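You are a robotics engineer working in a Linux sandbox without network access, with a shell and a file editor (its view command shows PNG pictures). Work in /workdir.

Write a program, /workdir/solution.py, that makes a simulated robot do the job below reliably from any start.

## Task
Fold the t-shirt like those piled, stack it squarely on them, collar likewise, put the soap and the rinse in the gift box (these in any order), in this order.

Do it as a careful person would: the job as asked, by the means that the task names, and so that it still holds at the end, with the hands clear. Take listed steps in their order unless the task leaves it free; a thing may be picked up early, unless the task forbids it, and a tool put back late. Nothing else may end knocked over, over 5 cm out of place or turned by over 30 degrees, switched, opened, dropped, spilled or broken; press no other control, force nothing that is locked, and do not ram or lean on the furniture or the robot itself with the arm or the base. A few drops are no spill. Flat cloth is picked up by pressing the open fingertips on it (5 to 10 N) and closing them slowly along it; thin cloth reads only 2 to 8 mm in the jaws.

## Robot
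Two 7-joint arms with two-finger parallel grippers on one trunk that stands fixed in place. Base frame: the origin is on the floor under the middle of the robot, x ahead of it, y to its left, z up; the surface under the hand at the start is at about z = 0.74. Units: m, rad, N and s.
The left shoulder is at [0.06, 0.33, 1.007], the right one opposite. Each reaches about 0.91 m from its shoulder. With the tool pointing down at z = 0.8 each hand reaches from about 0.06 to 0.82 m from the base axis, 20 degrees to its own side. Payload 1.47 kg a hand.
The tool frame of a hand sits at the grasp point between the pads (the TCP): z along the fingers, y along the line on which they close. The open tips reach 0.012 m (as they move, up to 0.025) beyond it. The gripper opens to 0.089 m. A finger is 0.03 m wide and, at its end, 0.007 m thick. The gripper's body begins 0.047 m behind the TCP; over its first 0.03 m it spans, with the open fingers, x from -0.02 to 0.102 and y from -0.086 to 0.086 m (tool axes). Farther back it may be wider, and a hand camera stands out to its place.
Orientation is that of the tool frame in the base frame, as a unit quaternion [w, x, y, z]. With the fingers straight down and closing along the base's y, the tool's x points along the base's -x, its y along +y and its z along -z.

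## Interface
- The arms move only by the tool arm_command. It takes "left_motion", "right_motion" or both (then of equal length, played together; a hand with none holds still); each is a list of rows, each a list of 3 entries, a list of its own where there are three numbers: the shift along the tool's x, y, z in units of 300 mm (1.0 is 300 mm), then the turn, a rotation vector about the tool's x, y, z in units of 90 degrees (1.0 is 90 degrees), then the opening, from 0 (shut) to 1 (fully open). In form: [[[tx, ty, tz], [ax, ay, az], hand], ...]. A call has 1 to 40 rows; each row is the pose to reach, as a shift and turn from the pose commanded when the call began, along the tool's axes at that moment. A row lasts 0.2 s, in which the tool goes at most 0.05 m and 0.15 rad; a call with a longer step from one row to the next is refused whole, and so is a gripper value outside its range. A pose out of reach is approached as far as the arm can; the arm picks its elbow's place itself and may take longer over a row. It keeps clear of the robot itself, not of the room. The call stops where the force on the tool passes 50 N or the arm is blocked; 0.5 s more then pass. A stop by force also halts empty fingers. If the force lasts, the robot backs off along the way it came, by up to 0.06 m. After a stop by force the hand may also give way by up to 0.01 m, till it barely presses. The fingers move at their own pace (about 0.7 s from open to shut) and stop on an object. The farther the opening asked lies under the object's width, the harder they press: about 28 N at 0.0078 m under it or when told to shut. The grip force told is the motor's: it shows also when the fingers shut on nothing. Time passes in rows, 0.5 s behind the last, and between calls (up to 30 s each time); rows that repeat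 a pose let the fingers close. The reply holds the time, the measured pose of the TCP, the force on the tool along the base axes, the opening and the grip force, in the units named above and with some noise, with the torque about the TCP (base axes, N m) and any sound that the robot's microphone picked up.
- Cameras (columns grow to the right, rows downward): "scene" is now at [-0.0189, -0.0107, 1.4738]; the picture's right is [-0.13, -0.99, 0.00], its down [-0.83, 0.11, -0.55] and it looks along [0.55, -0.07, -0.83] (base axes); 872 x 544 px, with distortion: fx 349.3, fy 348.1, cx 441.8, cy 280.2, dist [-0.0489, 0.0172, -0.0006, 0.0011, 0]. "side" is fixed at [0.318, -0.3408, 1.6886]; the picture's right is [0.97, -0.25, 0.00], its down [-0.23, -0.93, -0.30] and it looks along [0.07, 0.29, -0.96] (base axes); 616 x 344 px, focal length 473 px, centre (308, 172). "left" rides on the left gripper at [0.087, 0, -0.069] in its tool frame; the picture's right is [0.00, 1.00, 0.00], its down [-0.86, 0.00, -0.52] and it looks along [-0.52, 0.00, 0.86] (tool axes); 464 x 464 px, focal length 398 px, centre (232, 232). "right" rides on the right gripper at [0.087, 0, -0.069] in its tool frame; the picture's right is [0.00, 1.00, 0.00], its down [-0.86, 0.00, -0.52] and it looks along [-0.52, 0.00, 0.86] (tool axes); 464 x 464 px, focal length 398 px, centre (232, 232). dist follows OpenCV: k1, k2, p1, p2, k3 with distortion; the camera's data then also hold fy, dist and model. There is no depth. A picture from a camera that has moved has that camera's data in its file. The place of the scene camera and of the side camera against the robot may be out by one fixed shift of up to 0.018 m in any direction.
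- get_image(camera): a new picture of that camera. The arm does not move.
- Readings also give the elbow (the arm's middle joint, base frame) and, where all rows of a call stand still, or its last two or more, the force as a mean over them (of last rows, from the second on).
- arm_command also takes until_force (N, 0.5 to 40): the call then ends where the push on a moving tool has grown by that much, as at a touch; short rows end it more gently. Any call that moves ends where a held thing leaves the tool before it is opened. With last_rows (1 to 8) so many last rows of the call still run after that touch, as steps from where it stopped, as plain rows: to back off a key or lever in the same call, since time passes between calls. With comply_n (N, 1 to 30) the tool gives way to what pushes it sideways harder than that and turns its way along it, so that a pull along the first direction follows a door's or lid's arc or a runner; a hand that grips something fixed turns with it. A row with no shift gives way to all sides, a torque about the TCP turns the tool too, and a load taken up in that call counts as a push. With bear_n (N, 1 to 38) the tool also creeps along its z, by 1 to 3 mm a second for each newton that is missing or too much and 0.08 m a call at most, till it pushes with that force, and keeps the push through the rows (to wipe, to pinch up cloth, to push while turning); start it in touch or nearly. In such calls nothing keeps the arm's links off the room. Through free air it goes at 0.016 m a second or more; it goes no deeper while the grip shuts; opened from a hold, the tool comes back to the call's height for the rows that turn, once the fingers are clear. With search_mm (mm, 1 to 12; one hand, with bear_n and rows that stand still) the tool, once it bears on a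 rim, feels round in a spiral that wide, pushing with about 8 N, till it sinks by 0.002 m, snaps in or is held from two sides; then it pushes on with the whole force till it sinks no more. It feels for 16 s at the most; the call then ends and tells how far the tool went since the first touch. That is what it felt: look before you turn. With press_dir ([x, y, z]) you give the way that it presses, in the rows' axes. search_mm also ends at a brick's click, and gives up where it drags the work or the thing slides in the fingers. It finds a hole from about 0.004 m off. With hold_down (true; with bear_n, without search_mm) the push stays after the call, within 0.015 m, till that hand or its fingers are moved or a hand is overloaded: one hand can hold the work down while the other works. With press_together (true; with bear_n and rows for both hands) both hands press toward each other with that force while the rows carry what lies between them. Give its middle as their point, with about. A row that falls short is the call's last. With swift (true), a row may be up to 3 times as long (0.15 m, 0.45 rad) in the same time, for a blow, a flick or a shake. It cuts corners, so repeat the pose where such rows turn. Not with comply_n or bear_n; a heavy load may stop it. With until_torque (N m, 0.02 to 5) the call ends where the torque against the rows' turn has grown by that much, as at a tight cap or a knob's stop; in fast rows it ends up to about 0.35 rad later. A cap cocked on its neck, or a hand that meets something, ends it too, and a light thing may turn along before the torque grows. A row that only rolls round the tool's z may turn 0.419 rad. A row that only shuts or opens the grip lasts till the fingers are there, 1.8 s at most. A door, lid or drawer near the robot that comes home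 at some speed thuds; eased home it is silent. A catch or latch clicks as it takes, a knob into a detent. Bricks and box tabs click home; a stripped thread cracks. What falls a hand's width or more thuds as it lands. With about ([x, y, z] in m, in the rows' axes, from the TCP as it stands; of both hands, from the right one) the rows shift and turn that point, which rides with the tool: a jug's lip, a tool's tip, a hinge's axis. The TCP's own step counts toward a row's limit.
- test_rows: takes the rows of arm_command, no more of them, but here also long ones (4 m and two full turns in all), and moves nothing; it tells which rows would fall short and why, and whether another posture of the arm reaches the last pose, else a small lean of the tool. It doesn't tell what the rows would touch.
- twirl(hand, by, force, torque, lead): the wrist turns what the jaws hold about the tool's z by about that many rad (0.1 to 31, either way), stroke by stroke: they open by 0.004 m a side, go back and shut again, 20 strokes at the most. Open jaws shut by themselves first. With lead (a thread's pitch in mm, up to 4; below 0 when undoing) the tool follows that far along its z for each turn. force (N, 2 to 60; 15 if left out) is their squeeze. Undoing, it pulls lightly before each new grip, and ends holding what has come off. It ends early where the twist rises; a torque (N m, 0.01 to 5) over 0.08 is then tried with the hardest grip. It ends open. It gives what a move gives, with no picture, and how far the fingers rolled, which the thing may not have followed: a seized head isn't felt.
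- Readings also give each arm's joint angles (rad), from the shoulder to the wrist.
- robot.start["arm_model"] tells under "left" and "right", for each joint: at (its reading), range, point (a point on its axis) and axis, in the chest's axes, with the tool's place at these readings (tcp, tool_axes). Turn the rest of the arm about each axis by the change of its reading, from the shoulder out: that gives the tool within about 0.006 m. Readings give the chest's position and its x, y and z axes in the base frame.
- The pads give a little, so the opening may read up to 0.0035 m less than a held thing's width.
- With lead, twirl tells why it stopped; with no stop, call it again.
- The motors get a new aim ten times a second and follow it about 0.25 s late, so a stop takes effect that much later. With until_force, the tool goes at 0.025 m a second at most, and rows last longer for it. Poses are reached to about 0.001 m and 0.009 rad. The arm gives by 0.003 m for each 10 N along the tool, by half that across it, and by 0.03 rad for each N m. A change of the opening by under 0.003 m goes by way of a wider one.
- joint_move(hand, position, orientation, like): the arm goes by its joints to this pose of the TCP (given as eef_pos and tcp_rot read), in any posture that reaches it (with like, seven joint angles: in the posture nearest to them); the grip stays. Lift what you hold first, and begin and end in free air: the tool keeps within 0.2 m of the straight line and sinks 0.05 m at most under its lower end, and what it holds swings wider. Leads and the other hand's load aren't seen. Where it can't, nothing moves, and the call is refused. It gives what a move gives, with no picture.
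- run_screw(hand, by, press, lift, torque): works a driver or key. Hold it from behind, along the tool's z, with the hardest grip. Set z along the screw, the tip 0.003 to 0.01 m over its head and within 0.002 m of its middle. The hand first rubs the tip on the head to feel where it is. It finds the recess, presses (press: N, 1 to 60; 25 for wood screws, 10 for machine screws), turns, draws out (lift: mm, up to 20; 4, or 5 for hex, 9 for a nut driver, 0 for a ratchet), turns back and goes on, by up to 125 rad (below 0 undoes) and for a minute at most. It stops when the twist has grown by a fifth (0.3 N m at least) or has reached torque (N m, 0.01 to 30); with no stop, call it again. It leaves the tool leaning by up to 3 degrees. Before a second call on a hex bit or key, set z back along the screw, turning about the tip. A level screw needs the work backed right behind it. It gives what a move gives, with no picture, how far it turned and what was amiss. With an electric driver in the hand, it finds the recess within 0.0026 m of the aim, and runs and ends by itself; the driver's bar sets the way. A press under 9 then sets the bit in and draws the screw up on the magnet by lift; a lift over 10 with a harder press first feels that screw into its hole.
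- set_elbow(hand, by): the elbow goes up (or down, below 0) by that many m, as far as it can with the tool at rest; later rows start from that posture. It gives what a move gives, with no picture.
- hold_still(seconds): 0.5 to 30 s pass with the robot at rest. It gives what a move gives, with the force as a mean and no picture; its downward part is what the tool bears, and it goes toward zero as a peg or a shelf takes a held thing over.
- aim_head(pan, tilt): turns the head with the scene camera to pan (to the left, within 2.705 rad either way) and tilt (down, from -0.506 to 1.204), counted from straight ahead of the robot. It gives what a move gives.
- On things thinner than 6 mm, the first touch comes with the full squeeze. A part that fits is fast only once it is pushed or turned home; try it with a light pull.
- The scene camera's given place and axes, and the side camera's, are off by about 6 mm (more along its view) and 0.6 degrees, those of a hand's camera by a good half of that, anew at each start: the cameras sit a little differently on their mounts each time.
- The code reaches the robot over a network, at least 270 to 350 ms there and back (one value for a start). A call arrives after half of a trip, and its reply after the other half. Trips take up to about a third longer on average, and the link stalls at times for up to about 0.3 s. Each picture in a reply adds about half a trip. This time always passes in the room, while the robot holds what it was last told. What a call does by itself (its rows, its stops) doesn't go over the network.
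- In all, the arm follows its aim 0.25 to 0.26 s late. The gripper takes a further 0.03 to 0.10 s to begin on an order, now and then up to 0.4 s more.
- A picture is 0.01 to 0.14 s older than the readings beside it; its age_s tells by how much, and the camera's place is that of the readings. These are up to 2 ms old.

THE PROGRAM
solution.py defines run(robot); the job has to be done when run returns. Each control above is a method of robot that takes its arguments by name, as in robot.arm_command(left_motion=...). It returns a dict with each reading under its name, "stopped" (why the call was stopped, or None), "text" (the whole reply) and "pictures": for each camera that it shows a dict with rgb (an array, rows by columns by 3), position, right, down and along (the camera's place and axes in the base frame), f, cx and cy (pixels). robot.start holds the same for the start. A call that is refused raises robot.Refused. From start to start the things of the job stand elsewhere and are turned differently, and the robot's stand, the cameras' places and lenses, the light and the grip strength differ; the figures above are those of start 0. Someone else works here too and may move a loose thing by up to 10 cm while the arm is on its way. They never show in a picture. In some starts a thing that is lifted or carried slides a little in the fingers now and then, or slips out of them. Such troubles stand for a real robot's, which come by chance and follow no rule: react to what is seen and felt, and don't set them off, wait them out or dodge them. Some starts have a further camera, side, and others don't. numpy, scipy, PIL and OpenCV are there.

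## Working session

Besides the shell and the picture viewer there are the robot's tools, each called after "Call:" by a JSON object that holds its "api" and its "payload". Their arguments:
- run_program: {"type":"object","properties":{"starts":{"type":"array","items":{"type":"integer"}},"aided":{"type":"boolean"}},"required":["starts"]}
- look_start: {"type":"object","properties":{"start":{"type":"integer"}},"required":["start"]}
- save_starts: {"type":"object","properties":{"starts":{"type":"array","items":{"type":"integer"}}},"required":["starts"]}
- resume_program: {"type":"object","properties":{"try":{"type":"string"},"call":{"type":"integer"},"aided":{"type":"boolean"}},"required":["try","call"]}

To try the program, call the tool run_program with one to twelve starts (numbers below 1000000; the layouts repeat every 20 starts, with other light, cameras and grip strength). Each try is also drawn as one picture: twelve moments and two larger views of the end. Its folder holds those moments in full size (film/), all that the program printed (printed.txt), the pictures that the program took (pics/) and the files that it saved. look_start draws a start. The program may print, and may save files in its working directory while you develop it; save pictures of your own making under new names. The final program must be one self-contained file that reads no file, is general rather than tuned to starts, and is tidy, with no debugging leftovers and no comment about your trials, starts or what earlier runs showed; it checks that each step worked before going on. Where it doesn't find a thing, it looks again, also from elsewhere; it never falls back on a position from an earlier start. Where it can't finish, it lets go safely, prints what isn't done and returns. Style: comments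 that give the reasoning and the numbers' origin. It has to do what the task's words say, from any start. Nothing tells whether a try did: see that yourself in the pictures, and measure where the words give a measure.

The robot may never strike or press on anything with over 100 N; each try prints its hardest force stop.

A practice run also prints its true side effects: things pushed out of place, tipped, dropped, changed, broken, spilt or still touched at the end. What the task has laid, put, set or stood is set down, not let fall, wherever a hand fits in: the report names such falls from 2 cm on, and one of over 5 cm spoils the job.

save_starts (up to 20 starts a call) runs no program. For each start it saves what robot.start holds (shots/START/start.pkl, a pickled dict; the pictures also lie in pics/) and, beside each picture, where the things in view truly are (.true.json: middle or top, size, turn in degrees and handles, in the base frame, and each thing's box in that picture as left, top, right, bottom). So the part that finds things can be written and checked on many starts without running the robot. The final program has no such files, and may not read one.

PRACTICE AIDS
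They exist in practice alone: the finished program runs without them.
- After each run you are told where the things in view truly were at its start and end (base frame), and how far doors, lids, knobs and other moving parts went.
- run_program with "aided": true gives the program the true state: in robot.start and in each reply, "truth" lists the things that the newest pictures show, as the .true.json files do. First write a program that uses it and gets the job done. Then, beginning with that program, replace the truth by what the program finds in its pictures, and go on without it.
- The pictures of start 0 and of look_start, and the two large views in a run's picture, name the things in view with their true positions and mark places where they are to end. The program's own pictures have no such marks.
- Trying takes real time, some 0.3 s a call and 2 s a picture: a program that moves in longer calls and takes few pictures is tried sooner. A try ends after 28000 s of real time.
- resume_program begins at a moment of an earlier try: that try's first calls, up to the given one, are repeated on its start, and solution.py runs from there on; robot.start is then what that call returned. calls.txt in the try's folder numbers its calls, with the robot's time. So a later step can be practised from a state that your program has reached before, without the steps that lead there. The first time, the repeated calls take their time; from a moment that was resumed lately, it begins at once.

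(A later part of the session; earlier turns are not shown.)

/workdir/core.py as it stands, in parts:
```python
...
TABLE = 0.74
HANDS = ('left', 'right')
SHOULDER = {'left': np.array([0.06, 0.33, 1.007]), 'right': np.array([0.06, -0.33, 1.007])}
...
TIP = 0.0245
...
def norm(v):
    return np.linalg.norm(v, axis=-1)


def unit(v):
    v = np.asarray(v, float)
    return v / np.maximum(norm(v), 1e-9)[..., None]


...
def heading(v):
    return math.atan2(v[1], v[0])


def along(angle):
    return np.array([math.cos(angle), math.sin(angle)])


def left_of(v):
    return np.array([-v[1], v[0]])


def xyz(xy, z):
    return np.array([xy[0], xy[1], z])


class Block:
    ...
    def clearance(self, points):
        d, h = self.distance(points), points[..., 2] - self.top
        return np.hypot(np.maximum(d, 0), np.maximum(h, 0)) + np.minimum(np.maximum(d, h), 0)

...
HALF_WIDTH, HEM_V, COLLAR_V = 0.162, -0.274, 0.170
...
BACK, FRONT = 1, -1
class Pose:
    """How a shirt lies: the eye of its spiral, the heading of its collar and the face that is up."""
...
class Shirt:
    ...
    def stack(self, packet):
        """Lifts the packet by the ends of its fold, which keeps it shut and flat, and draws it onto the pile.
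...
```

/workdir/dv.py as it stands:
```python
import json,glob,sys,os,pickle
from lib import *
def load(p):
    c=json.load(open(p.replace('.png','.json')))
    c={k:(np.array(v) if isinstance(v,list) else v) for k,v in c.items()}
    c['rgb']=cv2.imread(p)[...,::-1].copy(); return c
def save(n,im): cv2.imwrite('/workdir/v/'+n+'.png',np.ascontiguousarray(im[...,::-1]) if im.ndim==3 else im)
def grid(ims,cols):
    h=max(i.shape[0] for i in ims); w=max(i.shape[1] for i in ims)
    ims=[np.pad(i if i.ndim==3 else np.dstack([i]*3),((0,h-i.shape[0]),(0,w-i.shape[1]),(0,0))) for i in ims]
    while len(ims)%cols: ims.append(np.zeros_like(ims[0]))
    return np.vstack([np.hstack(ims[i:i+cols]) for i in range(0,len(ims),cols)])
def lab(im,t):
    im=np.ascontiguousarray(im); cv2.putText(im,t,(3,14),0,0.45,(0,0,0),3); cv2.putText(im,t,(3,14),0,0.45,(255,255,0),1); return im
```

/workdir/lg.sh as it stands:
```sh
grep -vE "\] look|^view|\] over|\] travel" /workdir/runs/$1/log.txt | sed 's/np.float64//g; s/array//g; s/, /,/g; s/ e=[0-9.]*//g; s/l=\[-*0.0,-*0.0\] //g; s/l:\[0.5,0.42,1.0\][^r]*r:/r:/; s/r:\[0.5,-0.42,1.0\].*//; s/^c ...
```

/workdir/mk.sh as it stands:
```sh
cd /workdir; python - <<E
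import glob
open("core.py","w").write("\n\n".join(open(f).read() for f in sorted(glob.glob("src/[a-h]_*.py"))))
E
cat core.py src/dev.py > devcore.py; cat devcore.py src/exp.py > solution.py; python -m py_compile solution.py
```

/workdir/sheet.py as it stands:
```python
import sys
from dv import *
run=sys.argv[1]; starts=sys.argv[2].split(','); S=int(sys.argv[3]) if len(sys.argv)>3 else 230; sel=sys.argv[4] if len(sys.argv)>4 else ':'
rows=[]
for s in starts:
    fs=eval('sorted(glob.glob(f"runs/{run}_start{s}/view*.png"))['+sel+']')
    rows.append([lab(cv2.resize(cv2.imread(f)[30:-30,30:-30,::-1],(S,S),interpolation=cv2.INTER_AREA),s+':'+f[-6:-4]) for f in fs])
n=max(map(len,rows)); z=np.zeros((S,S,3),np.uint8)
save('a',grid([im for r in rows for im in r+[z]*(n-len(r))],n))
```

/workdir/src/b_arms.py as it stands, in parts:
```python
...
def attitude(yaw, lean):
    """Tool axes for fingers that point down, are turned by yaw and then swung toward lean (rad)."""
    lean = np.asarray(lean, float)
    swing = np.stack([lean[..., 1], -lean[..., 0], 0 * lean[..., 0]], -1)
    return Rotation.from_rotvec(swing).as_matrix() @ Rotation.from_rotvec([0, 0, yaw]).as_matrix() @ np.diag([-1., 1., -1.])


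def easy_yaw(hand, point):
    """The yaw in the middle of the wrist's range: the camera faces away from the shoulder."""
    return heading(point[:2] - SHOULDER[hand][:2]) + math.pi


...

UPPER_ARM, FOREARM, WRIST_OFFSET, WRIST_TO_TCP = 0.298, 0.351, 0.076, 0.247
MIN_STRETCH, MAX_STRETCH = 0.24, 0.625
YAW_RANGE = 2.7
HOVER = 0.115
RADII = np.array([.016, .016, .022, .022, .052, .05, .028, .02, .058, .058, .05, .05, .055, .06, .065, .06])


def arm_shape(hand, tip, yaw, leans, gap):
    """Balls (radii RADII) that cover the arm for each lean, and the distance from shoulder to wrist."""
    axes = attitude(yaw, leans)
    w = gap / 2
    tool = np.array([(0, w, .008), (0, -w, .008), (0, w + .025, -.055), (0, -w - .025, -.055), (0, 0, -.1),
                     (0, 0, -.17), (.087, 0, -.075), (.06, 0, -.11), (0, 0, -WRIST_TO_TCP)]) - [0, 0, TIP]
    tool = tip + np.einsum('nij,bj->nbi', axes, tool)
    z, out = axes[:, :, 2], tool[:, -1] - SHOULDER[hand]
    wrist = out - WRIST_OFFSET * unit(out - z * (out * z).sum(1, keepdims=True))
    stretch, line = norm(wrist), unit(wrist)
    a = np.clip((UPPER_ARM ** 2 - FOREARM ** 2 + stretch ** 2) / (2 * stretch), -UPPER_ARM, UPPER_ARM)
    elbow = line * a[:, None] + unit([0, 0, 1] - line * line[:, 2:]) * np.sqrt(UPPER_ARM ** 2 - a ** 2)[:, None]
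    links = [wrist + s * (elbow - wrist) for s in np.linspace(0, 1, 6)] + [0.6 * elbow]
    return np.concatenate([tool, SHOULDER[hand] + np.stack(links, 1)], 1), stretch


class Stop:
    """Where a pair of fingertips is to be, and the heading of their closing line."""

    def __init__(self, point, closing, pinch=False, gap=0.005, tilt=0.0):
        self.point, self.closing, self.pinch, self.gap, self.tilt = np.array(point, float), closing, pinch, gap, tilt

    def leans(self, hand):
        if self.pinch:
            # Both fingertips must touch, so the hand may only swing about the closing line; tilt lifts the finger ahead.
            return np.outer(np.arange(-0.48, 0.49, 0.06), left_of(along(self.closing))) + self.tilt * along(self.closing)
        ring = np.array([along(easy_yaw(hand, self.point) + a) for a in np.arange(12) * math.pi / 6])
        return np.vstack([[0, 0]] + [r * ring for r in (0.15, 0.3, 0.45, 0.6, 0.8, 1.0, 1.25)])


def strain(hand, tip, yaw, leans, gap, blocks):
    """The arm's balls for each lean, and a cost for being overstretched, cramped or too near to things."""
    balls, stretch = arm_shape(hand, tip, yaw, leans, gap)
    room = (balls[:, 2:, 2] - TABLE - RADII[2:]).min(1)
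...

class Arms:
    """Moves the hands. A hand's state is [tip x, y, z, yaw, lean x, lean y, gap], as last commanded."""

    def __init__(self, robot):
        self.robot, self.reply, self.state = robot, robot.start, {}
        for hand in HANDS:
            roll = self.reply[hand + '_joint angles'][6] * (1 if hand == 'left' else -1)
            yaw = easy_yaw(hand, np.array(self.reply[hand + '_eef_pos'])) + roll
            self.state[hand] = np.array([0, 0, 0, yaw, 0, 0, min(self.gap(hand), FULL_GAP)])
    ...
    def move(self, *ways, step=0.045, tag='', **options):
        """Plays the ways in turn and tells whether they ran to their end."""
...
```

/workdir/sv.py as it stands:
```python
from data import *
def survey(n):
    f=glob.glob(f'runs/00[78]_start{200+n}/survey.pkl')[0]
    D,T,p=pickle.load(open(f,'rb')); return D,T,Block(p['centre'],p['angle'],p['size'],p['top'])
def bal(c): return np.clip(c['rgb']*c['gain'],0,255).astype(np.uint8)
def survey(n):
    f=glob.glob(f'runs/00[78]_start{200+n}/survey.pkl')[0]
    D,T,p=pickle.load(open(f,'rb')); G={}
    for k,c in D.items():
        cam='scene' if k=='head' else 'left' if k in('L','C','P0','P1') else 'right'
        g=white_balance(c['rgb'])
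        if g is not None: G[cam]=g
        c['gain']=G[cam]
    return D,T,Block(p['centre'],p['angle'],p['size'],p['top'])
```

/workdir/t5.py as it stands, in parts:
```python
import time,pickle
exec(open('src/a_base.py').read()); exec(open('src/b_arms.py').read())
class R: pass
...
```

```bash
cd /workdir; sh lg.sh 011_start305 230 | sed -n '20,110p'
```

```text
[t=88.7] carry  r:[0.445,-0.442,0.782] y=1.33 g=0.0402 F=[0.4,-0.2,-0.5]
[t=92.4] feel STOP SHORT r:[0.445,-0.443,0.745] y=1.32 g=0.0402 F=[0.9,-0.4,-0.6]
[t=93.7] soap  r:[0.445,-0.443,0.745] y=1.32 g=0.0498 F=[-0.1,-0.6,0.2]
[t=95.5] soap  r:[0.445,-0.443,0.88] y=1.32 g=0.0498 F=[-0.7,1.1,0.2]
located soap Block([0.4422,-0.4395],75.6,[0.062,0.04],0.770)
fit Pose([0.3877,0.1625],111.4,1,misfit 0.840) 0.029848
hem guesses [(Pose([0.2863,-0.0113],211.6,1,misfit 0.542),0.22)]
tips ((([ 0.51,-0.04]),([0.123,0.992]),0.3570065498352051),(([0.394,0.176]),([ 0.424,-0.906]),0.3710102438926697))
lay plan [(0.48),(0.69),(1.03),(0.4),(0.58),(1.1),(0.84),(1.09),(1.91),(0.93),(1.12),(1.81)] ('right','left') 0
[t=116.8] down  l:[0.4,0.162,0.796] y=5.15 g=0.0401 F=[0.2,-0.8,0.3] r:[0.512,-0.026,0.796] y=4.59 g=0.0402 F=[-0.3,0.1,0.4]
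[t=120.3] touch  l:[0.4,0.162,0.75] y=5.15 g=0.0401 F=[1.1,0.8,0.5] r:[0.512,-0.026,0.75] y=4.59 g=0.0402 F=[-0.1,0.2,0.3]
[t=126.9] pinch  l:[0.401,0.158,0.745] y=5.15 l=[0.0,-0.01] g=0.0070 F=[-1.1,-1.1,5.6] r:[0.514,-0.025,0.742] y=4.59 l=[0.01,0.0] g=0.0026 F=[-1.2,-1.2,5.2]
[t=132.0] lift  l:[0.555,-0.081,1.07] y=3.04 l=[0.05,-0.14] g=0.0059 F=[-0.2,-0.8,-0.9] r:[0.337,-0.081,1.07] y=2.48 g=0.0026 F=[-0.1,-0.6,-1.1]
[t=135.3] stretch  SHORT l:[0.594,-0.082,1.063] y=3.04 l=[0.05,-0.13] g=0.0059 F=[0.2,0.2,-0.3] r:[0.277,-0.082,1.069] y=2.49 l=[-0.01,-0.0] g=0.0026 F=[0.4,0.4,0.3]
[t=139.3] lay  l:[0.6,0.249,0.752] y=3.04 l=[-0.02,-0.15] g=0.0059 F=[0.1,0.3,5.2] r:[0.292,0.249,0.752] y=2.48 l=[0.05,0.14] g=0.0026 F=[0.4,0.2,-0.2]
[t=142.2] release  l:[0.6,0.249,0.857] y=3.04 l=[-0.02,-0.15] g=0.0399 F=[-0.7,-0.5,0.9] r:[0.292,0.249,0.857] y=2.48 l=[0.05,0.14] g=0.0399 F=[0.5,0.5,-0.2]
fit Pose([0.4643,0.3019],101.9,1,misfit 0.504) 0.077244
hem guesses [(Pose([0.4614,0.3046],102.5,1,misfit 0.098),0.22),(Pose([0.4614,0.3046],102.5,1,misfit 0.098),0.42)]
hem [(([0.367,0.015]),([0.985,0.174]),([-0.174, 0.985])),(([0.655,0.083]),([-0.959,-0.282]),([-0.282, 0.959]))] Pose([0.456,0.0989],180.0,1,misfit 0.000)
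lay plan [(0.18),(20.79),(20.86),(21.31),(20.57),(20.68),(21.33),(21.31),(21.28),(22.23),(20.67),(20.92),(21.54)] ('right','left') 1.5707963267948966
[t=163.1] down  l:[0.628,0.087,0.796] y=1.86 g=0.0402 F=[-0.1,-0.5,-0.2] r:[0.39,0.031,0.796] y=1.75 g=0.0399 F=[0.5,0.6,0.3]
[t=166.5] touch  l:[0.628,0.087,0.75] y=1.86 g=0.0402 F=[0.8,0.6,-0.5] r:[0.39,0.031,0.75] y=1.75 g=0.0399 F=[-0.1,0.5,-0.5]
[t=173.2] pinch  l:[0.628,0.087,0.743] y=1.85 g=0.0042 F=[-1.6,-1.4,6.4] r:[0.392,0.032,0.743] y=1.74 g=0.0039 F=[1.5,0.1,6.8]
[t=177.6] lift  l:[0.198,0.221,1.21] y=3.14 g=0.0039 F=[0.3,-2.8,-1.0] r:[0.198,-0.023,1.21] y=3.14 g=0.0039 F=[1.1,2.3,-0.4]
[t=179.0] stretch STOP SHORT l:[0.199,0.223,1.209] y=3.14 l=[-0.0,-0.01] g=0.0043 F=[-0.9,-3.9,-1.4] r:[0.195,-0.025,1.208] y=3.15 l=[-0.0,0.01] g=0.0039 F=[0.4,4.9,-1.0]
[t=183.7] lay  l:[0.718,0.219,0.75] y=3.14 g=0.0043 F=[0.1,-3.8,-0.2] r:[0.718,-0.021,0.75] y=3.14 l=[0.14,0.06] g=0.0039 F=[-0.8,3.9,0.9]
[t=186.6] release  l:[0.718,0.219,0.855] y=3.14 g=0.0398 F=[-0.4,-0.6,-0.9] r:[0.718,-0.021,0.855] y=3.14 l=[0.14,0.06] g=0.0403 F=[-0.3,0.5,-0.8]
fit Pose([0.4665,0.1057],179.5,1,misfit 0.073) 0.137552
flat Pose([0.4665,0.1057],179.5,1,misfit 0.073) 
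   u: {-0.24: [-152.0,133.0],-0.18: [-155.0,155.0],-0.12: [-160.0,162.0],-0.06: [-160.0,160.0],0: [-195.0,193.0],0.06: [-207.0,191.0],0.11: [-184.0,170.0]} 
   v: {-0.14: [-265.0,135.0],-0.07: [-262.0,168.0],0: [-262.0,157.0],0.07: [-261.0,161.0],0.14: [-232.0,128.0]}
fold plan 0.81 ('left','right') [([ 0.706,-0.049]),([ 0.414,-0.101])] [([0.707,0.057]),([0.416,0.115])]
[t=201.5] down  l:[0.706,-0.035,0.796] y=3.13 l=[0.24,0.04] g=0.0395 F=[0.2,-0.5,1.1] r:[0.414,-0.087,0.796] y=3.13 l=[0.0,0.04] g=0.0396 F=[-0.5,0.2,-0.3]
[t=204.1] touch  l:[0.706,-0.035,0.75] y=3.13 l=[0.24,0.04] g=0.0392 F=[-0.5,0.4,0.3] r:[0.414,-0.087,0.75] y=3.13 l=[0.0,0.04] g=0.0396 F=[0.7,0.2,-0.7]
[t=206.4] pinch  l:[0.712,-0.027,0.745] y=3.13 l=[0.24,0.05] g=0.0034 F=[0.2,-0.1,5.9] r:[0.415,-0.094,0.743] y=3.13 l=[0.01,0.04] g=0.0020 F=[-0.3,0.7,6.0]
[t=209.2] fold  l:[0.707,0.041,0.752] y=3.13 l=[0.09,-0.12] g=0.0034 F=[-1.3,1.2,2.6] r:[0.416,0.099,0.752] y=3.13 l=[0.19,0.23] g=0.0020 F=[-0.1,0.2,2.3]
[t=211.4] sweep  l:[0.707,0.086,0.861] y=3.13 l=[0.09,-0.12] g=0.0246 F=[-0.2,0.1,-0.2] r:[0.416,0.144,0.861] y=3.13 l=[0.19,0.23] g=0.0252 F=[-0.1,-0.8,-0.2]
side Pose([0.4665,0.1057],179.5,1,misfit 0.073) 
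   u: {-0.24: [-100.0,140.0],-0.18: [-102.0,156.0],-0.12: [-103.0,157.0],-0.06: [-103.0,155.0],0: [-100.0,196.0],0.06: [-96.0,186.0],0.11: [-95.0,163.0]} 
   v: {-0.14: [-251.0,109.0],-0.07: [-269.0,159.0],0: [-271.0,153.0],0.07: [-270.0,156.0],0.14: [-249.0,121.0]}
shifted Pose([0.4708,0.0995],178.2,1,misfit 0.067)
fold plan 10.85 ('left','right') [([0.709,0.244]),([0.457,0.302])] [([0.706,0.14 ]),([0.451,0.098])]
[t=221.4] down  l:[0.457,0.288,0.796] y=3.11 l=[0.12,-0.05] g=0.0396 F=[-0.2,-0.9,-0.6] 
[t=224.1] touch  l:[0.457,0.288,0.75] y=3.11 l=[0.12,-0.05] g=0.0396 F=[0.0,-0.3,0.9] 
[t=226.1] pinch  l:[0.456,0.286,0.745] y=3.11 l=[0.12,-0.05] g=0.0043 F=[0.1,-1.4,7.4] 
[t=228.8] fold  l:[0.451,0.114,0.752] y=3.11 g=0.0043 F=[0.0,1.4,4.2] 
[t=231.6] sweep  l:[0.45,0.069,0.861] y=3.11 g=0.0244 F=[0.0,-0.1,0.2] 
side Pose([0.4708,0.0995],178.2,1,misfit 0.067) 
   u: {-0.24: [-88.0,98.0],-0.18: [-96.0,94.0],-0.12: [-104.0,88.0],-0.06: [-108.0,83.0],0: [-112.0,71.0],0.06: [-116.0,68.0],0.11: [-117.0,65.0]} 
   v: {-0.14: [-39.0,147.0],-0.07: [-268.0,171.0],0: [-266.0,163.0],0.07: [-259.0,143.0],0.14: [-261.0,-130.0]}
fold plan 0.95 ('right','left') [([0.308,0.012]),([0.302,0.148])] [([0.725,0.022]),([0.739,0.158])]
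[t=242.8] down  l:[0.316,0.149,0.796] y=4.73 l=[0.1,0.12] g=0.0402 F=[-0.2,-0.2,-0.1] r:[0.322,0.012,0.796] y=1.60 l=[0.09,0.18] g=0.0396 F=[0.8,-0.1,-0.8]
[t=245.3] touch  l:[0.316,0.149,0.755] y=4.73 l=[0.1,0.12] g=0.0402 F=[0.1,0.2,-0.2] r:[0.322,0.012,0.755] y=1.60 l=[0.09,0.18] g=0.0396 F=[0.9,0.1,-0.2]
[t=252.1] pinch  l:[0.317,0.147,0.744] y=4.74 l=[0.1,0.12] g=0.0040 F=[0.1,1.0,9.3] r:[0.323,0.015,0.744] y=1.60 l=[0.09,0.18] g=0.0034 F=[0.3,0.1,7.3]
[t=256.2] fold  l:[0.723,0.158,0.758] y=4.73 g=0.0023 F=[0.0,-0.3,1.1] r:[0.709,0.022,0.758] y=1.60 l=[0.13,0.07] g=0.0034 F=[-0.3,0.2,2.3]
[t=258.2] sweep  SHORT l:[0.761,0.159,0.778] y=4.74 l=[-0.0,0.01] g=0.0245 F=[0.4,-0.5,0.7] r:[0.737,0.02,0.761] y=1.59 l=[0.13,0.07] g=0.0254 F=[0.3,0.3,0.4]
half Pose([0.4708,0.0995],178.2,1,misfit 0.067) 
   u: {-0.24: [-92.0,95.0],-0.18: [-108.0,89.0],-0.12: [-122.0,79.0],-0.06: [-43.0,71.0],0: [-1.0,71.0],0.06: [-1.0,71.0],0.11: [-1.0,71.0]} 
   v: {-0.14: [-148.0,-80.0],-0.07: [-287.0,-74.0],0: [-282.0,-64.0],0.07: [-274.0,-56.0],0.14: [-257.0,-161.0]}
packet Block([0.6463,0.0835],6.5,[0.219,0.192],0.758) Pose([0.5891,0.0818],5.8,-1,misfit 0.069) stray 0.004655394715318187
pile Block([0.4086,0.4718],-12.9,[0.232,0.199],0.805) [Pose([0.3537,0.4862],345.3,-1,misfit 0.046),Pose([0.3533,0.4868],344.9,-1,misfit 0.046)]
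carry plan 4.94 ('left','right') (0.03,0,0)
[t=289.3] down  l:[0.548,0.141,0.795] y=4.83 l=[0.23,-0.28] g=0.0498 F=[-0.3,0.1,-0.6] r:[0.563,0.006,0.795] y=4.83 l=[0.18,0.2] g=0.0501 F=[0.0,-0.1,-0.3]
[t=291.4] touch  l:[0.548,0.141,0.763] y=4.83 l=[0.23,-0.28] g=0.0498 F=[0.1,0.3,-0.1] r:[0.563,0.006,0.763] y=4.83 l=[0.18,0.2] g=0.0501 F=[-0.2,0.3,-0.6]
[t=294.9] pinch  SHORT l:[0.555,0.136,0.752] y=4.83 l=[0.25,-0.27] g=0.0088 F=[0.7,0.9,8.6] r:[0.57,0.008,0.749] y=4.82 l=[0.19,0.21] g=0.0091 F=[1.7,-0.9,5.4]
[t=300.1] carry  l:[0.56,0.507,1.036] y=4.49 g=0.0077 F=[-2.0,-3.5,0.6] r:[0.529,0.374,1.036] y=4.49 l=[0.44,0.67] g=0.0083 F=[1.2,3.1,-0.9]
[t=303.9] lay  l:[0.342,0.557,0.813] y=4.49 l=[0.02,-0.15] g=0.0084 F=[5.8,-4.3,20.4] r:[0.312,0.424,0.813] y=4.49 l=[0.34,0.3] g=0.0083 F=[3.5,-0.3,8.4]
[t=307.8] sweep  l:[0.299,0.567,0.922] y=4.49 l=[0.02,-0.15] g=0.0249 F=[0.5,0.4,0.8] r:[0.268,0.434,0.922] y=4.49 l=[0.34,0.3] g=0.0244 F=[-0.4,-0.8,-0.6]
stacked Pose([0.3284,0.4965],345.4,-1,misfit 0.103) Block([0.3826,0.4781],346.1,[0.219,0.192],0.823) off [-0.027  0.   ] -0.9729719486242577 stray 0.01524537880864553
carry plan 6.41 ('left','right') (0.03,0,0)
[t=328.6] down  l:[0.31,0.566,0.86] y=4.47 l=[0.17,-0.16] g=0.0506 F=[0.4,-0.2,0.4] r:[0.278,0.434,0.86] y=4.47 l=[0.29,0.36] g=0.0497 F=[-0.3,1.0,0.8]
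[t=330.7] touch  l:[0.31,0.566,0.828] y=4.47 l=[0.17,-0.16] g=0.0506 F=[1.0,0.6,0.3] r:[0.278,0.434,0.828] y=4.47 l=[0.29,0.36] g=0.0497 F=[0.5,0.5,-0.5]
[t=333.5] pinch  SHORT l:[0.316,0.57,0.82] y=4.47 l=[0.16,-0.16] g=0.0080 F=[1.7,1.0,11.7] r:[0.285,0.441,0.82] y=4.47 l=[0.3,0.37] g=0.0087 F=[0.2,-0.2,9.0]
[t=337.7] carry  l:[0.56,0.507,1.036] y=4.49 g=0.0070 F=[-0.5,-1.2,0.7] r:[0.529,0.374,1.036] y=4.49 l=[0.44,0.67] g=0.0077 F=[-0.4,0.4,-0.7]
[t=341.6] lay  l:[0.342,0.557,0.813] y=4.49 l=[0.02,-0.15] g=0.0075 F=[4.2,-3.4,23.1] r:[0.312,0.424,0.813] y=4.49 l=[0.34,0.3] g=0.0077 F=[4.6,-0.4,13.8]
[t=345.9] sweep  l:[0.299,0.567,0.922] y=4.49 l=[0.02,-0.15] g=0.0243 F=[0.3,1.1,-1.1] r:[0.268,0.434,0.922] y=4.49 l=[0.34,0.3] g=0.0245 F=[0.6,0.4,0.6]
stacked Pose([0.304,0.4933],347.2,-1,misfit 0.083) Block([0.3587,0.4767],347.9,[0.219,0.192],0.823) off [-0.05  -0.006] 0.8211796007328431 stray 0.004612547596420699
carry plan 6.45 ('left','right') (0.03,0,0)
[t=364.2] down  l:[0.284,0.562,0.86] y=4.50 l=[0.16,-0.22] g=0.0496 F=[0.0,0.3,0.2] r:[0.255,0.429,0.86] y=4.50 l=[0.28,0.37] g=0.0502 F=[-0.5,-1.0,0.6]
[t=366.3] touch  l:[0.284,0.562,0.828] y=4.50 l=[0.16,-0.22] g=0.0496 F=[0.1,-0.3,-0.2] r:[0.255,0.429,0.828] y=4.50 l=[0.28,0.37] g=0.0502 F=[0.8,0.2,0.5]
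[t=369.1] pinch  SHORT l:[0.285,0.559,0.817] y=4.50 l=[0.15,-0.22] g=0.0025 F=[0.4,-0.8,10.2] r:[0.259,0.434,0.815] y=4.50 l=[0.28,0.36] g=0.0048 F=[-0.4,-2.2,7.1]
[t=373.2] carry  l:[0.56,0.507,1.036] y=4.49 g=0.0025 F=[-0.7,-0.6,0.3] r:[0.529,0.374,1.036] y=4.49 l=[0.44,0.67] g=0.0038 F=[0.4,0.5,-0.5]
[t=377.0] lay  l:[0.342,0.557,0.813] y=4.49 l=[0.02,-0.15] g=0.0025 F=[2.0,1.3,5.7] r:[0.312,0.424,0.813] y=4.49 l=[0.34,0.3] g=0.0038 F=[0.7,-1.4,5.7]
[t=381.3] sweep  l:[0.299,0.567,0.922] y=4.49 l=[0.02,-0.15] g=0.0253 F=[1.1,0.7,-0.5] r:[0.268,0.434,0.922] y=4.49 l=[0.34,0.3] g=0.0253 F=[0.1,-0.1,0.1]
stacked Pose([0.3494,0.4941],332.4,-1,misfit 0.229) Block([0.3981,0.4641],333.1,[0.219,0.192],0.823) off [-0.008 -0.01 ] -13.932975527941016 stray 0.056351340397719885
[t=394.5] down  l:[0.409,0.472,0.859] y=3.14 g=0.0402 F=[-0.1,0.3,0.5] 
[t=396.7] touch  l:[0.409,0.472,0.824] y=3.14 g=0.0402 F=[-0.4,-0.2,2.5] 
[t=400.5] pinch  l:[0.406,0.47,0.819] y=3.14 l=[0.0,-0.01] g=0.0041 F=[-1.2,0.9,6.1] 
[t=404.8] lift  l:[0.306,0.099,1.26] y=3.14 g=0.0041 F=[1.0,-0.4,-0.9] 
[t=406.9] shake  l:[0.306,0.099,1.26] y=3.14 g=0.0041 F=[0.1,-0.4,-1.4] 
[t=410.9] lay  l:[0.646,0.099,0.76] y=3.14 g=0.0041 F=[-0.2,-0.5,2.1] 
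```

```bash
cd /workdir; sh lg.sh 011_start269 210 | grep -A14 -m1 "^fold plan.*('right','left') \[(\[0.3" | cut -c1-210; echo; echo PINCHES; grep -h "\] pinch" runs/011_*/log.txt | grep -oE "[lr]:\[[^]]*\] y=[-0-9.]* l=\[[^]]*\] g=0.0[0-2][0-9]*" | awk '{g=substr($NF,3); if (g<0.0021) print}' | sed 's/, /,/g' | head -40; grep -h "\] pinch" runs/011_*/log.txt | wc -l
```

```text
PINCHES
r:[0.421,-0.143,0.749] y=3.71 l=[0.0,-0.0] g=0.0015
l:[0.357,-0.136,0.744] y=4.78 l=[0.11,-0.11] g=0.0000
l:[0.345,-0.136,0.744] y=4.76 l=[0.1,-0.12] g=0.0000
l:[0.337,-0.135,0.743] y=4.75 l=[0.11,-0.11] g=0.0000
l:[0.477,-0.131,0.747] y=3.31 l=[0.47,0.08] g=0.0000
l:[0.352,-0.164,0.748] y=2.24 l=[0.3,-0.37] g=0.0006
l:[0.708,-0.108,0.747] y=1.59 l=[0.01,-0.47] g=0.0017
l:[0.592,0.184,0.749] y=1.63 l=[0.0,-0.0] g=0.0017
r:[0.27,-0.013,0.747] y=3.22 l=[0.48,0.03] g=0.0002
r:[0.415,-0.094,0.743] y=3.13 l=[0.01,0.04] g=0.0020
l:[0.489,0.081,0.749] y=1.83 l=[-0.0,0.01] g=0.0017
148
```

```bash
cd /workdir; sh lg.sh 011_start269 250 | grep -B9 -A6 -m1 "l:\[0.357,-0.136" | cut -c1-250; python sheet.py 011 269 450 '7:11'
```

```text
[t=245.0] pinch  r:[0.496,0.031,0.744] y=3.13 l=[0.11,-0.04] g=0.0026 F=[0.1,-0.2,7.0]
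[t=247.9] fold  r:[0.495,-0.205,0.752] y=3.13 g=0.0026 F=[0.3,0.8,3.0]
[t=250.0] sweep  r:[0.495,-0.25,0.861] y=3.13 g=0.0248 F=[0.1,-0.6,0.1]
side Pose([0.5034,-0.1728],179.5,1,misfit 0.041) 
   u: {-0.24: [-81.0,73.0],-0.18: [-95.0,79.0],-0.12: [-110.0,86.0],-0.06: [-120.0,86.0],0: [-131.0,71.0],0.06: [-137.0,65.0],0.11: [-136.0,60.0]} 
   v: {-0.14: [-24.0,134.0],-0.07: [-271.0,171.0],0: [-267.0,153.0],0.07: [-262.0,112.0],0.14: [-192.0,-28.0]}
fold plan 2.68 ('right','left') [([ 0.35 ,-0.275]),([ 0.338,-0.139])] [([ 0.758,-0.251]),([ 0.772,-0.115])]
[t=265.2] down  l:[0.352,-0.138,0.796] y=4.77 l=[0.11,-0.11] g=0.0395 F=[0.7,-0.3,-0.2] r:[0.364,-0.274,0.796] y=1.63 l=[0.1,-0.05] g=0.0396 F=[-0.1,0.2,0.0]
[t=267.7] touch  l:[0.352,-0.138,0.755] y=4.77 l=[0.11,-0.11] g=0.0395 F=[-0.9,-0.7,0.2] r:[0.364,-0.274,0.755] y=1.63 l=[0.1,-0.05] g=0.0396 F=[-0.9,0.9,0.8]
[t=270.8] pinch  SHORT l:[0.357,-0.136,0.744] y=4.78 l=[0.11,-0.11] g=0.0000 F=[-0.2,1.2,7.8] r:[0.368,-0.274,0.742] y=1.62 l=[0.11,-0.06] g=0.0023 F=[-3.3,-0.7,8.6]
[t=273.9] release  l:[0.357,-0.136,0.849] y=4.78 l=[0.11,-0.11] g=0.0400 F=[0.5,-0.2,-0.8] r:[0.368,-0.274,0.847] y=1.62 l=[0.11,-0.06] g=0.0403 F=[-0.3,0.8,0.6]
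half Pose([0.5034,-0.1728],179.5,1,misfit 0.041) 
   u: {-0.24: [-81.0,71.0],-0.18: [-96.0,76.0],-0.12: [-108.0,88.0],-0.06: [-119.0,90.0],0: [-129.0,79.0],0.06: [-136.0,69.0],0.11: [-134.0,64.0]} 
   v: {-0.14: [-11.0,137.0],-0.07: [-265.0,175.0],0: [-258.0,164.0],0.07: [-254.0,113.0],0.14: [-163.0,-19.0]}
fold plan 2.58 ('right','left') [([ 0.351,-0.273]),([ 0.329,-0.136])] [([ 0.747,-0.252]),([ 0.771,-0.116])]
[t=290.8] down  l:[0.343,-0.136,0.796] y=4.76 l=[0.1,-0.12] g=0.0403 F=[0.7,0.0,0.4] r:[0.365,-0.272,0.796] y=1.62 l=[0.1,-0.05] g=0.0398 F=[1.3,-0.4,0.3]
```

View /workdir/v/a.png

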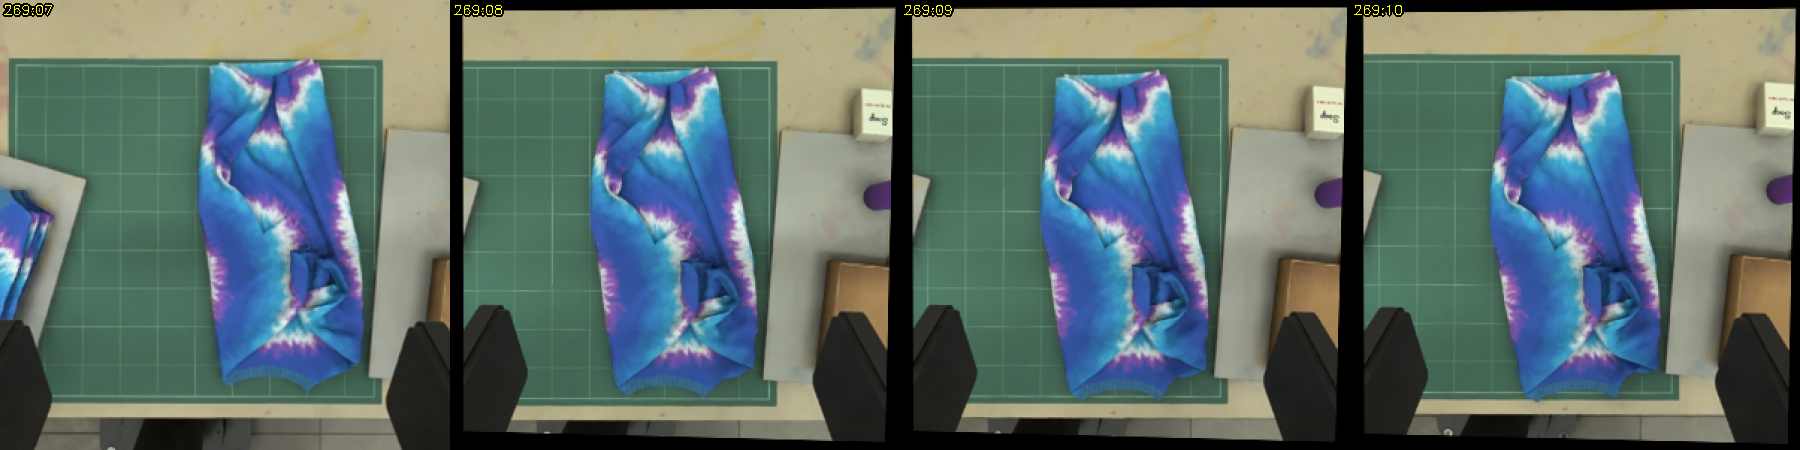

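```bash
cd /workdir; for s in 260 284 305; do sh lg.sh 011_start$s 170 | grep -E "^(flat|side|half|packet|fold plan|   u:|shifted)" | head -19 | sed 's/\.0//g' | cut -c1-150; echo; done; python sheet.py 011 260,284,305 255 '2:9'
```

```text
flat Pose([0.4773,025],178.2,1,misfit 054) 
   u: {-0.24: [-154,144],-0.18: [-158,160],-0.12: [-160,163],-06: [-163,163],0: [-175,209],06: [-193,233],0.11: [-176,186]} 
fold plan 4.97 ('left','right') [([ 0.714,-0.136]),([ 0.436,-0.168])] [([ 0.717,-028]),([0.442,022])]
side Pose([0.4773,025],178.2,1,misfit 054) 
   u: {-0.24: [-130,144],-0.18: [-145,159],-0.12: [-107,163],-06: [-83,165],0: [-77,211],06: [-77,233],0.11: [-81,186]} 
fold plan 04 ('right',) [([ 0.667,-0.136])] [([ 0.67 ,-025])]
side Pose([0.4773,025],178.2,1,misfit 054) 
   u: {-0.24: [-91,145],-0.18: [-105,158],-0.12: [-100,162],-06: [-92,164],0: [-84,210],06: [-82,234],0.11: [-82,185]} 
shifted Pose([0.4747,0265],175.8,1,misfit 060)
fold plan 14.91 ('left','right') [([0.721,0.162]),([0.441,0.244])] [([0.714,065]),([0.425,025])]
side Pose([0.4747,0265],175.8,1,misfit 060) 
   u: {-0.24: [-86,131],-0.18: [-99,128],-0.12: [-97,121],-06: [-92,121],0: [-90,114],06: [-91,112],0.11: [-93,114]} 
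fold plan 0.55 ('right','left') [([ 0.3  ,-018]),([0.325,0.116])] [([ 0.74 ,-047]),([0.735,09 ])]
half Pose([0.4747,0265],175.8,1,misfit 060) 
   u: {-0.24: [-90,134],-0.18: [-97,137],-0.12: [-99,128],-06: [-93,130],0: [-92,127],06: [-92,127],0.11: [-92,127]} 
packet Block([0.6403,0333],-0.9,[0.228,0.228],0.758) Pose([0.5807,0215],-3.8,-1,misfit 0.133) stray 007599095430037034

flat Pose([0.473,-0292],180.9,1,misfit 058) 
   u: {-0.24: [-151,148],-0.18: [-155,159],-0.12: [-158,160],-06: [-158,163],0: [-162,208],06: [-178,217],0.11: [-183,195]} 
fold plan 8.65 ('right','left') [([ 0.71 ,-0.176]),([ 0.404,-0.216])] [([ 0.708,-074]),([ 0.401,-044])]
side Pose([0.473,-0292],180.9,1,misfit 058) 
   u: {-0.24: [-140,148],-0.18: [-146,157],-0.12: [-125,162],-06: [-100,165],0: [-91,208],06: [-82,217],0.11: [-81,195]} 
fold plan 03 ('right',) [([ 0.68 ,-0.178])] [([ 0.678,-073])]
side Pose([0.473,-0292],180.9,1,misfit 058) 
   u: {-0.24: [-95,142],-0.18: [-105,153],-0.12: [-109,156],-06: [-104,163],0: [-95,212],06: [-86,225],0.11: [-81,193]} 
shifted Pose([0.4701,-0266],176.5,1,misfit 044)
fold plan 7.83 ('right','left') [([0.719,0.117]),([0.425,0.188])] [([0.712,002]),([ 0.411,-034])]
side Pose([0.4701,-0266],176.5,1,misfit 044) 
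   u: {-0.24: [-80,119],-0.18: [-98,114],-0.12: [-103,105],-06: [-105,102],0: [-103,101],06: [-102,100],0.11: [-107,100]} 
fold plan 0.54 ('right','left') [([ 0.296,-087]),([0.303,049])] [([ 0.727,-0.102]),([0.736,033])]
half Pose([0.4701,-0266],176.5,1,misfit 044) 
   u: {-0.24: [-81,118],-0.18: [-107,119],-0.12: [-100,113],-06: [-99,110],0: [-95,59],06: [-95,59],0.11: [-95,59]} 
packet Block([0.64,-0277],-1,[0.239,0.216],0.758) Pose([0.5811,-0206],-4.5,-1,misfit 0.135) stray 01048119578830524

flat Pose([0.4665,0.1057],179.5,1,misfit 073) 
   u: {-0.24: [-152,133],-0.18: [-155,155],-0.12: [-160,162],-06: [-160,160],0: [-195,193],06: [-207,191],0.11: [-184,170]} 
fold plan 0.81 ('left','right') [([ 0.706,-049]),([ 0.414,-0.101])] [([0.707,057]),([0.416,0.115])]
side Pose([0.4665,0.1057],179.5,1,misfit 073) 
   u: {-0.24: [-100,140],-0.18: [-102,156],-0.12: [-103,157],-06: [-103,155],0: [-100,196],06: [-96,186],0.11: [-95,163]} 
shifted Pose([0.4708,0995],178.2,1,misfit 067)
fold plan 10.85 ('left','right') [([0.709,0.244]),([0.457,0.302])] [([0.706,0.14 ]),([0.451,098])]
side Pose([0.4708,0995],178.2,1,misfit 067) 
   u: {-0.24: [-88,98],-0.18: [-96,94],-0.12: [-104,88],-06: [-108,83],0: [-112,71],06: [-116,68],0.11: [-117,65]} 
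fold plan 0.95 ('right','left') [([0.308,012]),([0.302,0.148])] [([0.725,022]),([0.739,0.158])]
half Pose([0.4708,0995],178.2,1,misfit 067) 
   u: {-0.24: [-92,95],-0.18: [-108,89],-0.12: [-122,79],-06: [-43,71],0: [-1,71],06: [-1,71],0.11: [-1,71]} 
packet Block([0.6463,0835],6.5,[0.219,0.192],0.758) Pose([0.5891,0818],5.8,-1,misfit 069) stray 004655394715318187
```

View /workdir/v/a.png

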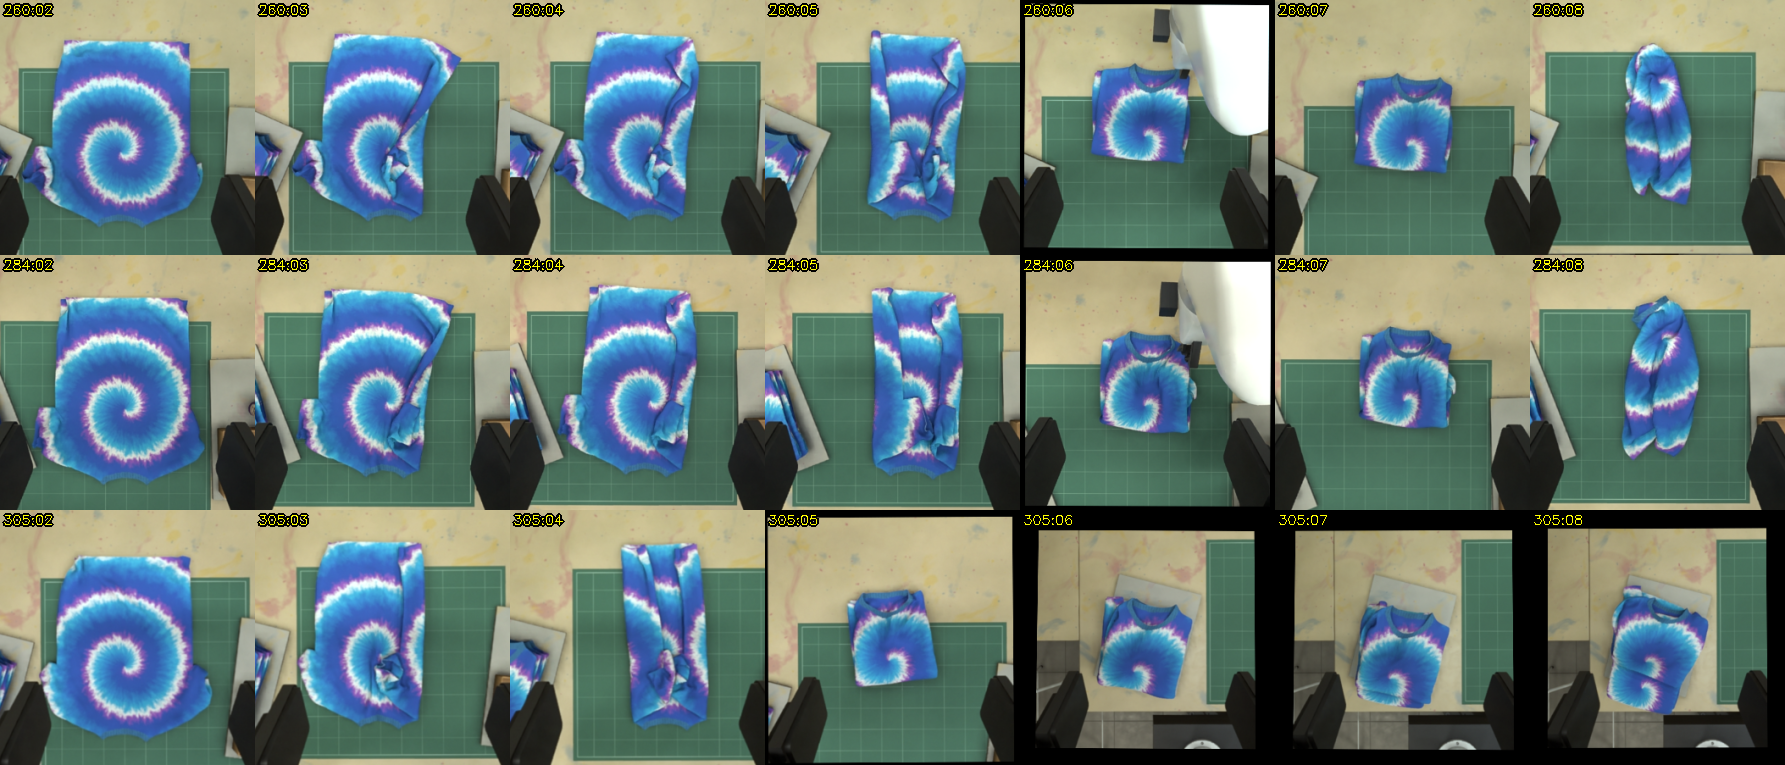

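```bash
cd /workdir; mkdir -p old/v11; cp src/*.py old/v11/; python - <<'E'
import re
p='src/b_arms.py'; s=open(p).read()
a=s.index('UPPER_ARM, FOREARM'); b=s.index('class Arms:')
new='''UPPER_ARM, FOREARM, WRIST_OFFSET, WRIST_TO_TCP = 0.298, 0.351, 0.076, 0.247
MIN_STRETCH, MAX_STRETCH, FULL_STRETCH = 0.24, 0.625, 0.64
YAW_RANGE = 2.7
HOVER, LOW_HOVER = 0.115, 0.05
NEAREST, IMPOSSIBLE = 0.008, 1000
RADII = np.array([.016, .016, .022, .022, .052, .05, .028, .02, .058, .058, .05, .05, .055, .06, .065, .06])


def arm_shape(hand, tip, yaw, leans, gap):
    """Balls (radii RADII) that cover the arm for each lean, and the distance from shoulder to wrist."""
    axes = attitude(yaw, leans)
    w = gap / 2
    tool = np.array([(0, w, .008), (0, -w, .008), (0, w + .025, -.055), (0, -w - .025, -.055), (0, 0, -.1),
                     (0, 0, -.17), (.087, 0, -.075), (.06, 0, -.11), (0, 0, -WRIST_TO_TCP)]) - [0, 0, TIP]
    tool = tip + np.einsum('nij,bj->nbi', axes, tool)
    z, out = axes[:, :, 2], tool[:, -1] - SHOULDER[hand]
    wrist = out - WRIST_OFFSET * unit(out - z * (out * z).sum(1, keepdims=True))
    stretch, line = norm(wrist), unit(wrist)
    a = np.clip((UPPER_ARM ** 2 - FOREARM ** 2 + stretch ** 2) / (2 * stretch), -UPPER_ARM, UPPER_ARM)
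    elbow = line * a[:, None] + unit([0, 0, 1] - line * line[:, 2:]) * np.sqrt(UPPER_ARM ** 2 - a ** 2)[:, None]
    links = [wrist + s * (elbow - wrist) for s in np.linspace(0, 1, 6)] + [0.6 * elbow]
    return np.concatenate([tool, SHOULDER[hand] + np.stack(links, 1)], 1), stretch


def twist(hand, tip, yaw):
    off = abs(yaw - easy_yaw(hand, tip))
    return 0.05 * off + 30 * max(off - YAW_RANGE, 0)


def passage(states):
    """For both hands' states over time: how near the arms come, and the worst overreach of arm or wrist."""
    balls, overreach = [], 0
    for hand in HANDS:
        shapes = [arm_shape(hand, s[:3], s[3], s[None, 4:6], s[6]) for s in states[hand]]
        balls.append(np.concatenate([shape for shape, _ in shapes]))
        overreach = max([overreach] + [stretch[0] - FULL_STRETCH for _, stretch in shapes]
                        + [0.1 * (abs(s[3] - easy_yaw(hand, s)) - YAW_RANGE) for s in states[hand]])
    return (norm(balls[0][:, :, None] - balls[1][:, None]) - RADII[:, None] - RADII).min(), overreach


class Stop:
    """Where a pair of fingertips is to be, and the heading of their closing line."""

    def __init__(self, point, closing, pinch=False, gap=0.005, tilt=0.0):
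        self.point, self.closing, self.pinch, self.gap, self.tilt = np.array(point, float), closing, pinch, gap, tilt

    def leans(self, hand):
        if self.pinch:
            # Both fingertips must touch, so the hand may only swing about the closing line; tilt lifts the finger ahead.
            return np.outer(np.linspace(-0.36, 0.36, 13), left_of(along(self.closing))) + self.tilt * along(self.closing)
        ring = np.array([along(easy_yaw(hand, self.point) + a) for a in np.arange(12) * math.pi / 6])
        return np.vstack([[0, 0]] + [r * ring for r in (0.15, 0.3, 0.45, 0.6, 0.8, 1.0, 1.25)])


def strain(hand, tip, yaw, leans, gap, blocks):
    """The arm's balls for each lean, and a cost for being overstretched, cramped or too near to things."""
    balls, stretch = arm_shape(hand, tip, yaw, leans, gap)
    room = (balls[:, 2:, 2] - TABLE - RADII[2:]).min(1)
    for block in blocks:
        room = np.minimum(room, (block.clearance(balls[:, 2:]) - RADII[2:]).min(1))
    return balls, (400 * np.maximum(stretch - MAX_STRETCH, 0) + 50 * np.maximum(MIN_STRETCH - stretch, 0)
                   + 200 * np.maximum(0.012 - room, 0) + IMPOSSIBLE * ((stretch > FULL_STRETCH) | (room < -0.01)))


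def posture_costs(hand, stop, yaw, blocks):
    """The best leans for a Stop, the arm's balls there (for a pinch also a little above), and the costs."""
    leans = stop.leans(hand)
    balls, cost = strain(hand, stop.point, yaw, leans, stop.gap, blocks)
    cost += (8 if stop.pinch else 1) * norm(leans) ** 2
    keep = np.argsort(cost)[:40]
    above = [arm_shape(hand, stop.point + [0, 0, LOW_HOVER], yaw, leans[keep], stop.gap)[0]] if stop.pinch else []
    return leans[keep], [balls[keep]] + above, cost[keep]


def plan(tracks, blocks, hands=None):
    """Chooses hand, wrist turn and leans for one or two tracks of Stops that are passed together.

    Returns (cost, ways, hands); a way maps each hand to its goal for Arms.move."""
    plans = [(math.inf, None, None)]
    for order in [hands] if hands else itertools.permutations(HANDS, len(tracks)):
        options = []
        for hand, track in zip(order, tracks):
            options.append([])
            for k in range(-3, 6):
                yaws = [s.closing - math.pi / 2 + k * math.pi for s in track]
                cost = max(twist(hand, s.point, y) for s, y in zip(track, yaws))
                if cost < 3:
                    options[-1].append((cost, yaws, [posture_costs(hand, s, y, blocks) for s, y in zip(track, yaws)]))
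        for choice in itertools.product(*options):
            total, ways = sum(c[0] for c in choice), []
            for i in range(len(tracks[0])):
                leans, balls, costs = zip(*[c[2][i] for c in choice])
                cost = costs[0]
                if len(tracks) == 2:
                    apart = np.min([(cdist(a.reshape(-1, 3), b.reshape(-1, 3)).reshape(a.shape[:2] + b.shape[:2])
                                     - RADII[:, None, None] - RADII).min((1, 3)) for a, b in zip(*balls)], 0)
                    cost = cost[:, None] + costs[1] + 200 * np.maximum(0.025 - apart, 0) + IMPOSSIBLE * (apart < NEAREST)
                at = np.unravel_index(np.argmin(cost), cost.shape)
                total += cost[at]
                ways.append({h: dict(p=t[i].point, yaw=c[1][i], lean=l[j])
                             for h, t, c, l, j in zip(order, tracks, choice, leans, at)})
            if len(tracks) == 2 and total < IMPOSSIBLE:
                # The arms must also stay apart between the Stops.
                stops = {h: np.array([[*way[h]['p'], way[h]['yaw'], *way[h]['lean'], 0.005] for way in ways]) for h in HANDS}
                between = {h: np.concatenate(np.linspace(s[:-1], s[1:], 5)[1:-1]) for h, s in stops.items()}
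                total += IMPOSSIBLE * (passage(between)[0] < NEAREST)
            plans.append((total, ways, tuple(order)))
    return cheapest(plans)


def cheapest(options):
    return min(options, key=lambda option: option[0])


'''
s=s[:a]+new+s[b:]
open(p,'w').write(s)
E
sh mk.sh; cat > t2.py <<'E'
from fake import *
import time
def tracks_for(lie,side,vh,vs,us,cs,ch):
    T=[]
    for (u,v),alongrim in (((0.16,vh),ch),((us,vs),cs)):
        edge,end=lie.at((side*u,v)),lie.at((side*(0.2-u),v)); way,reach=unit(end-edge),norm(end-edge); inset=0.014
        start,finish=edge+inset*way,end-0.016*way; c=heading(way)+alongrim*math.pi/2
        t=[Stop(xyz(start,TABLE+0.002),c,pinch=True,gap=0.04,tilt=0.04*(1-alongrim))]
        for a in np.linspace(0,math.pi,6)[1:]:
            s=((1-math.cos(a))/2+a/math.pi)/2
            t.append(Stop(xyz(start+s*(finish-start),TABLE+0.004+0.008*s+0.78*math.sin(a)*max(reach/2-inset,0.015)),c))
        t.append(Stop(xyz(finish+0.04*way,TABLE+0.045),c,gap=0.025))
        T.append(t)
    return T
for xh in (0.73,0.76,0.80):
  for y0 in (0,0.05,0.1,0.17):
    lie=Pose((xh+HEM_V,y0),math.pi,BACK); out=[]
    for side in (-1,1):
        o=[]
        for vh,cs in ((-0.25,0),(-0.25,1),(-0.2,0),(-0.2,1),(-0.15,0),(-0.15,1)):
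            c=plan(tracks_for(lie,side,vh,0.06,0.2,cs,0),[])[0]; o.append('  X ' if c>=1000 else '%4.1f'%c)
        out.append(' '.join(o))
    print(xh,'%.2f'%y0,' | '.join(out))
E
time python t2.py
```

```text
0.73 0.00  2.6  1.0  1.2  0.7  0.5  0.6 |  2.6  1.0  1.2  0.7  0.5  0.6
0.73 0.05  1.8  0.8  0.5  0.5  0.3  0.3 |  3.0  1.3  1.3  1.0  1.5  1.3
0.73 0.10  0.8  0.7  0.2  0.2  0.3  0.3 |  2.8  1.6  1.4  1.4  1.5  1.6
0.73 0.17  0.5  0.4  0.3  0.3  0.4  0.3 |   X    X    X   3.6   X   3.4
0.76 0.00   X   1.3  3.8  1.0  1.1  1.0 |   X   1.3  3.8  1.0  1.1  1.0
0.76 0.05   X   1.2  1.1  0.7  0.4  0.4 |   X   1.5  4.0  1.4  3.2  1.5
0.76 0.10  1.6  1.3  0.6  0.6  0.3  0.3 |   X   3.9  3.8  2.3  3.0  2.0
0.76 0.17  1.0  1.0  0.4  0.4  0.5  0.5 |   X    X    X    X    X   5.1
0.8 0.00   X   2.1   X   1.4  7.5  1.4 |   X   2.1   X   1.4  7.5  1.4
0.8 0.05   X   2.5   X   1.2  1.3  1.0 |   X   3.9   X   2.4   X   2.1
0.8 0.10   X   2.8  1.7  1.5  0.6  0.6 |   X    X    X   4.8   X   4.4
0.8 0.17  1.9  1.9  0.8  0.8  0.5  0.5 |   X    X    X    X    X    X 
real	0m24.509s
user	0m18.985s
sys	0m5.664s
```

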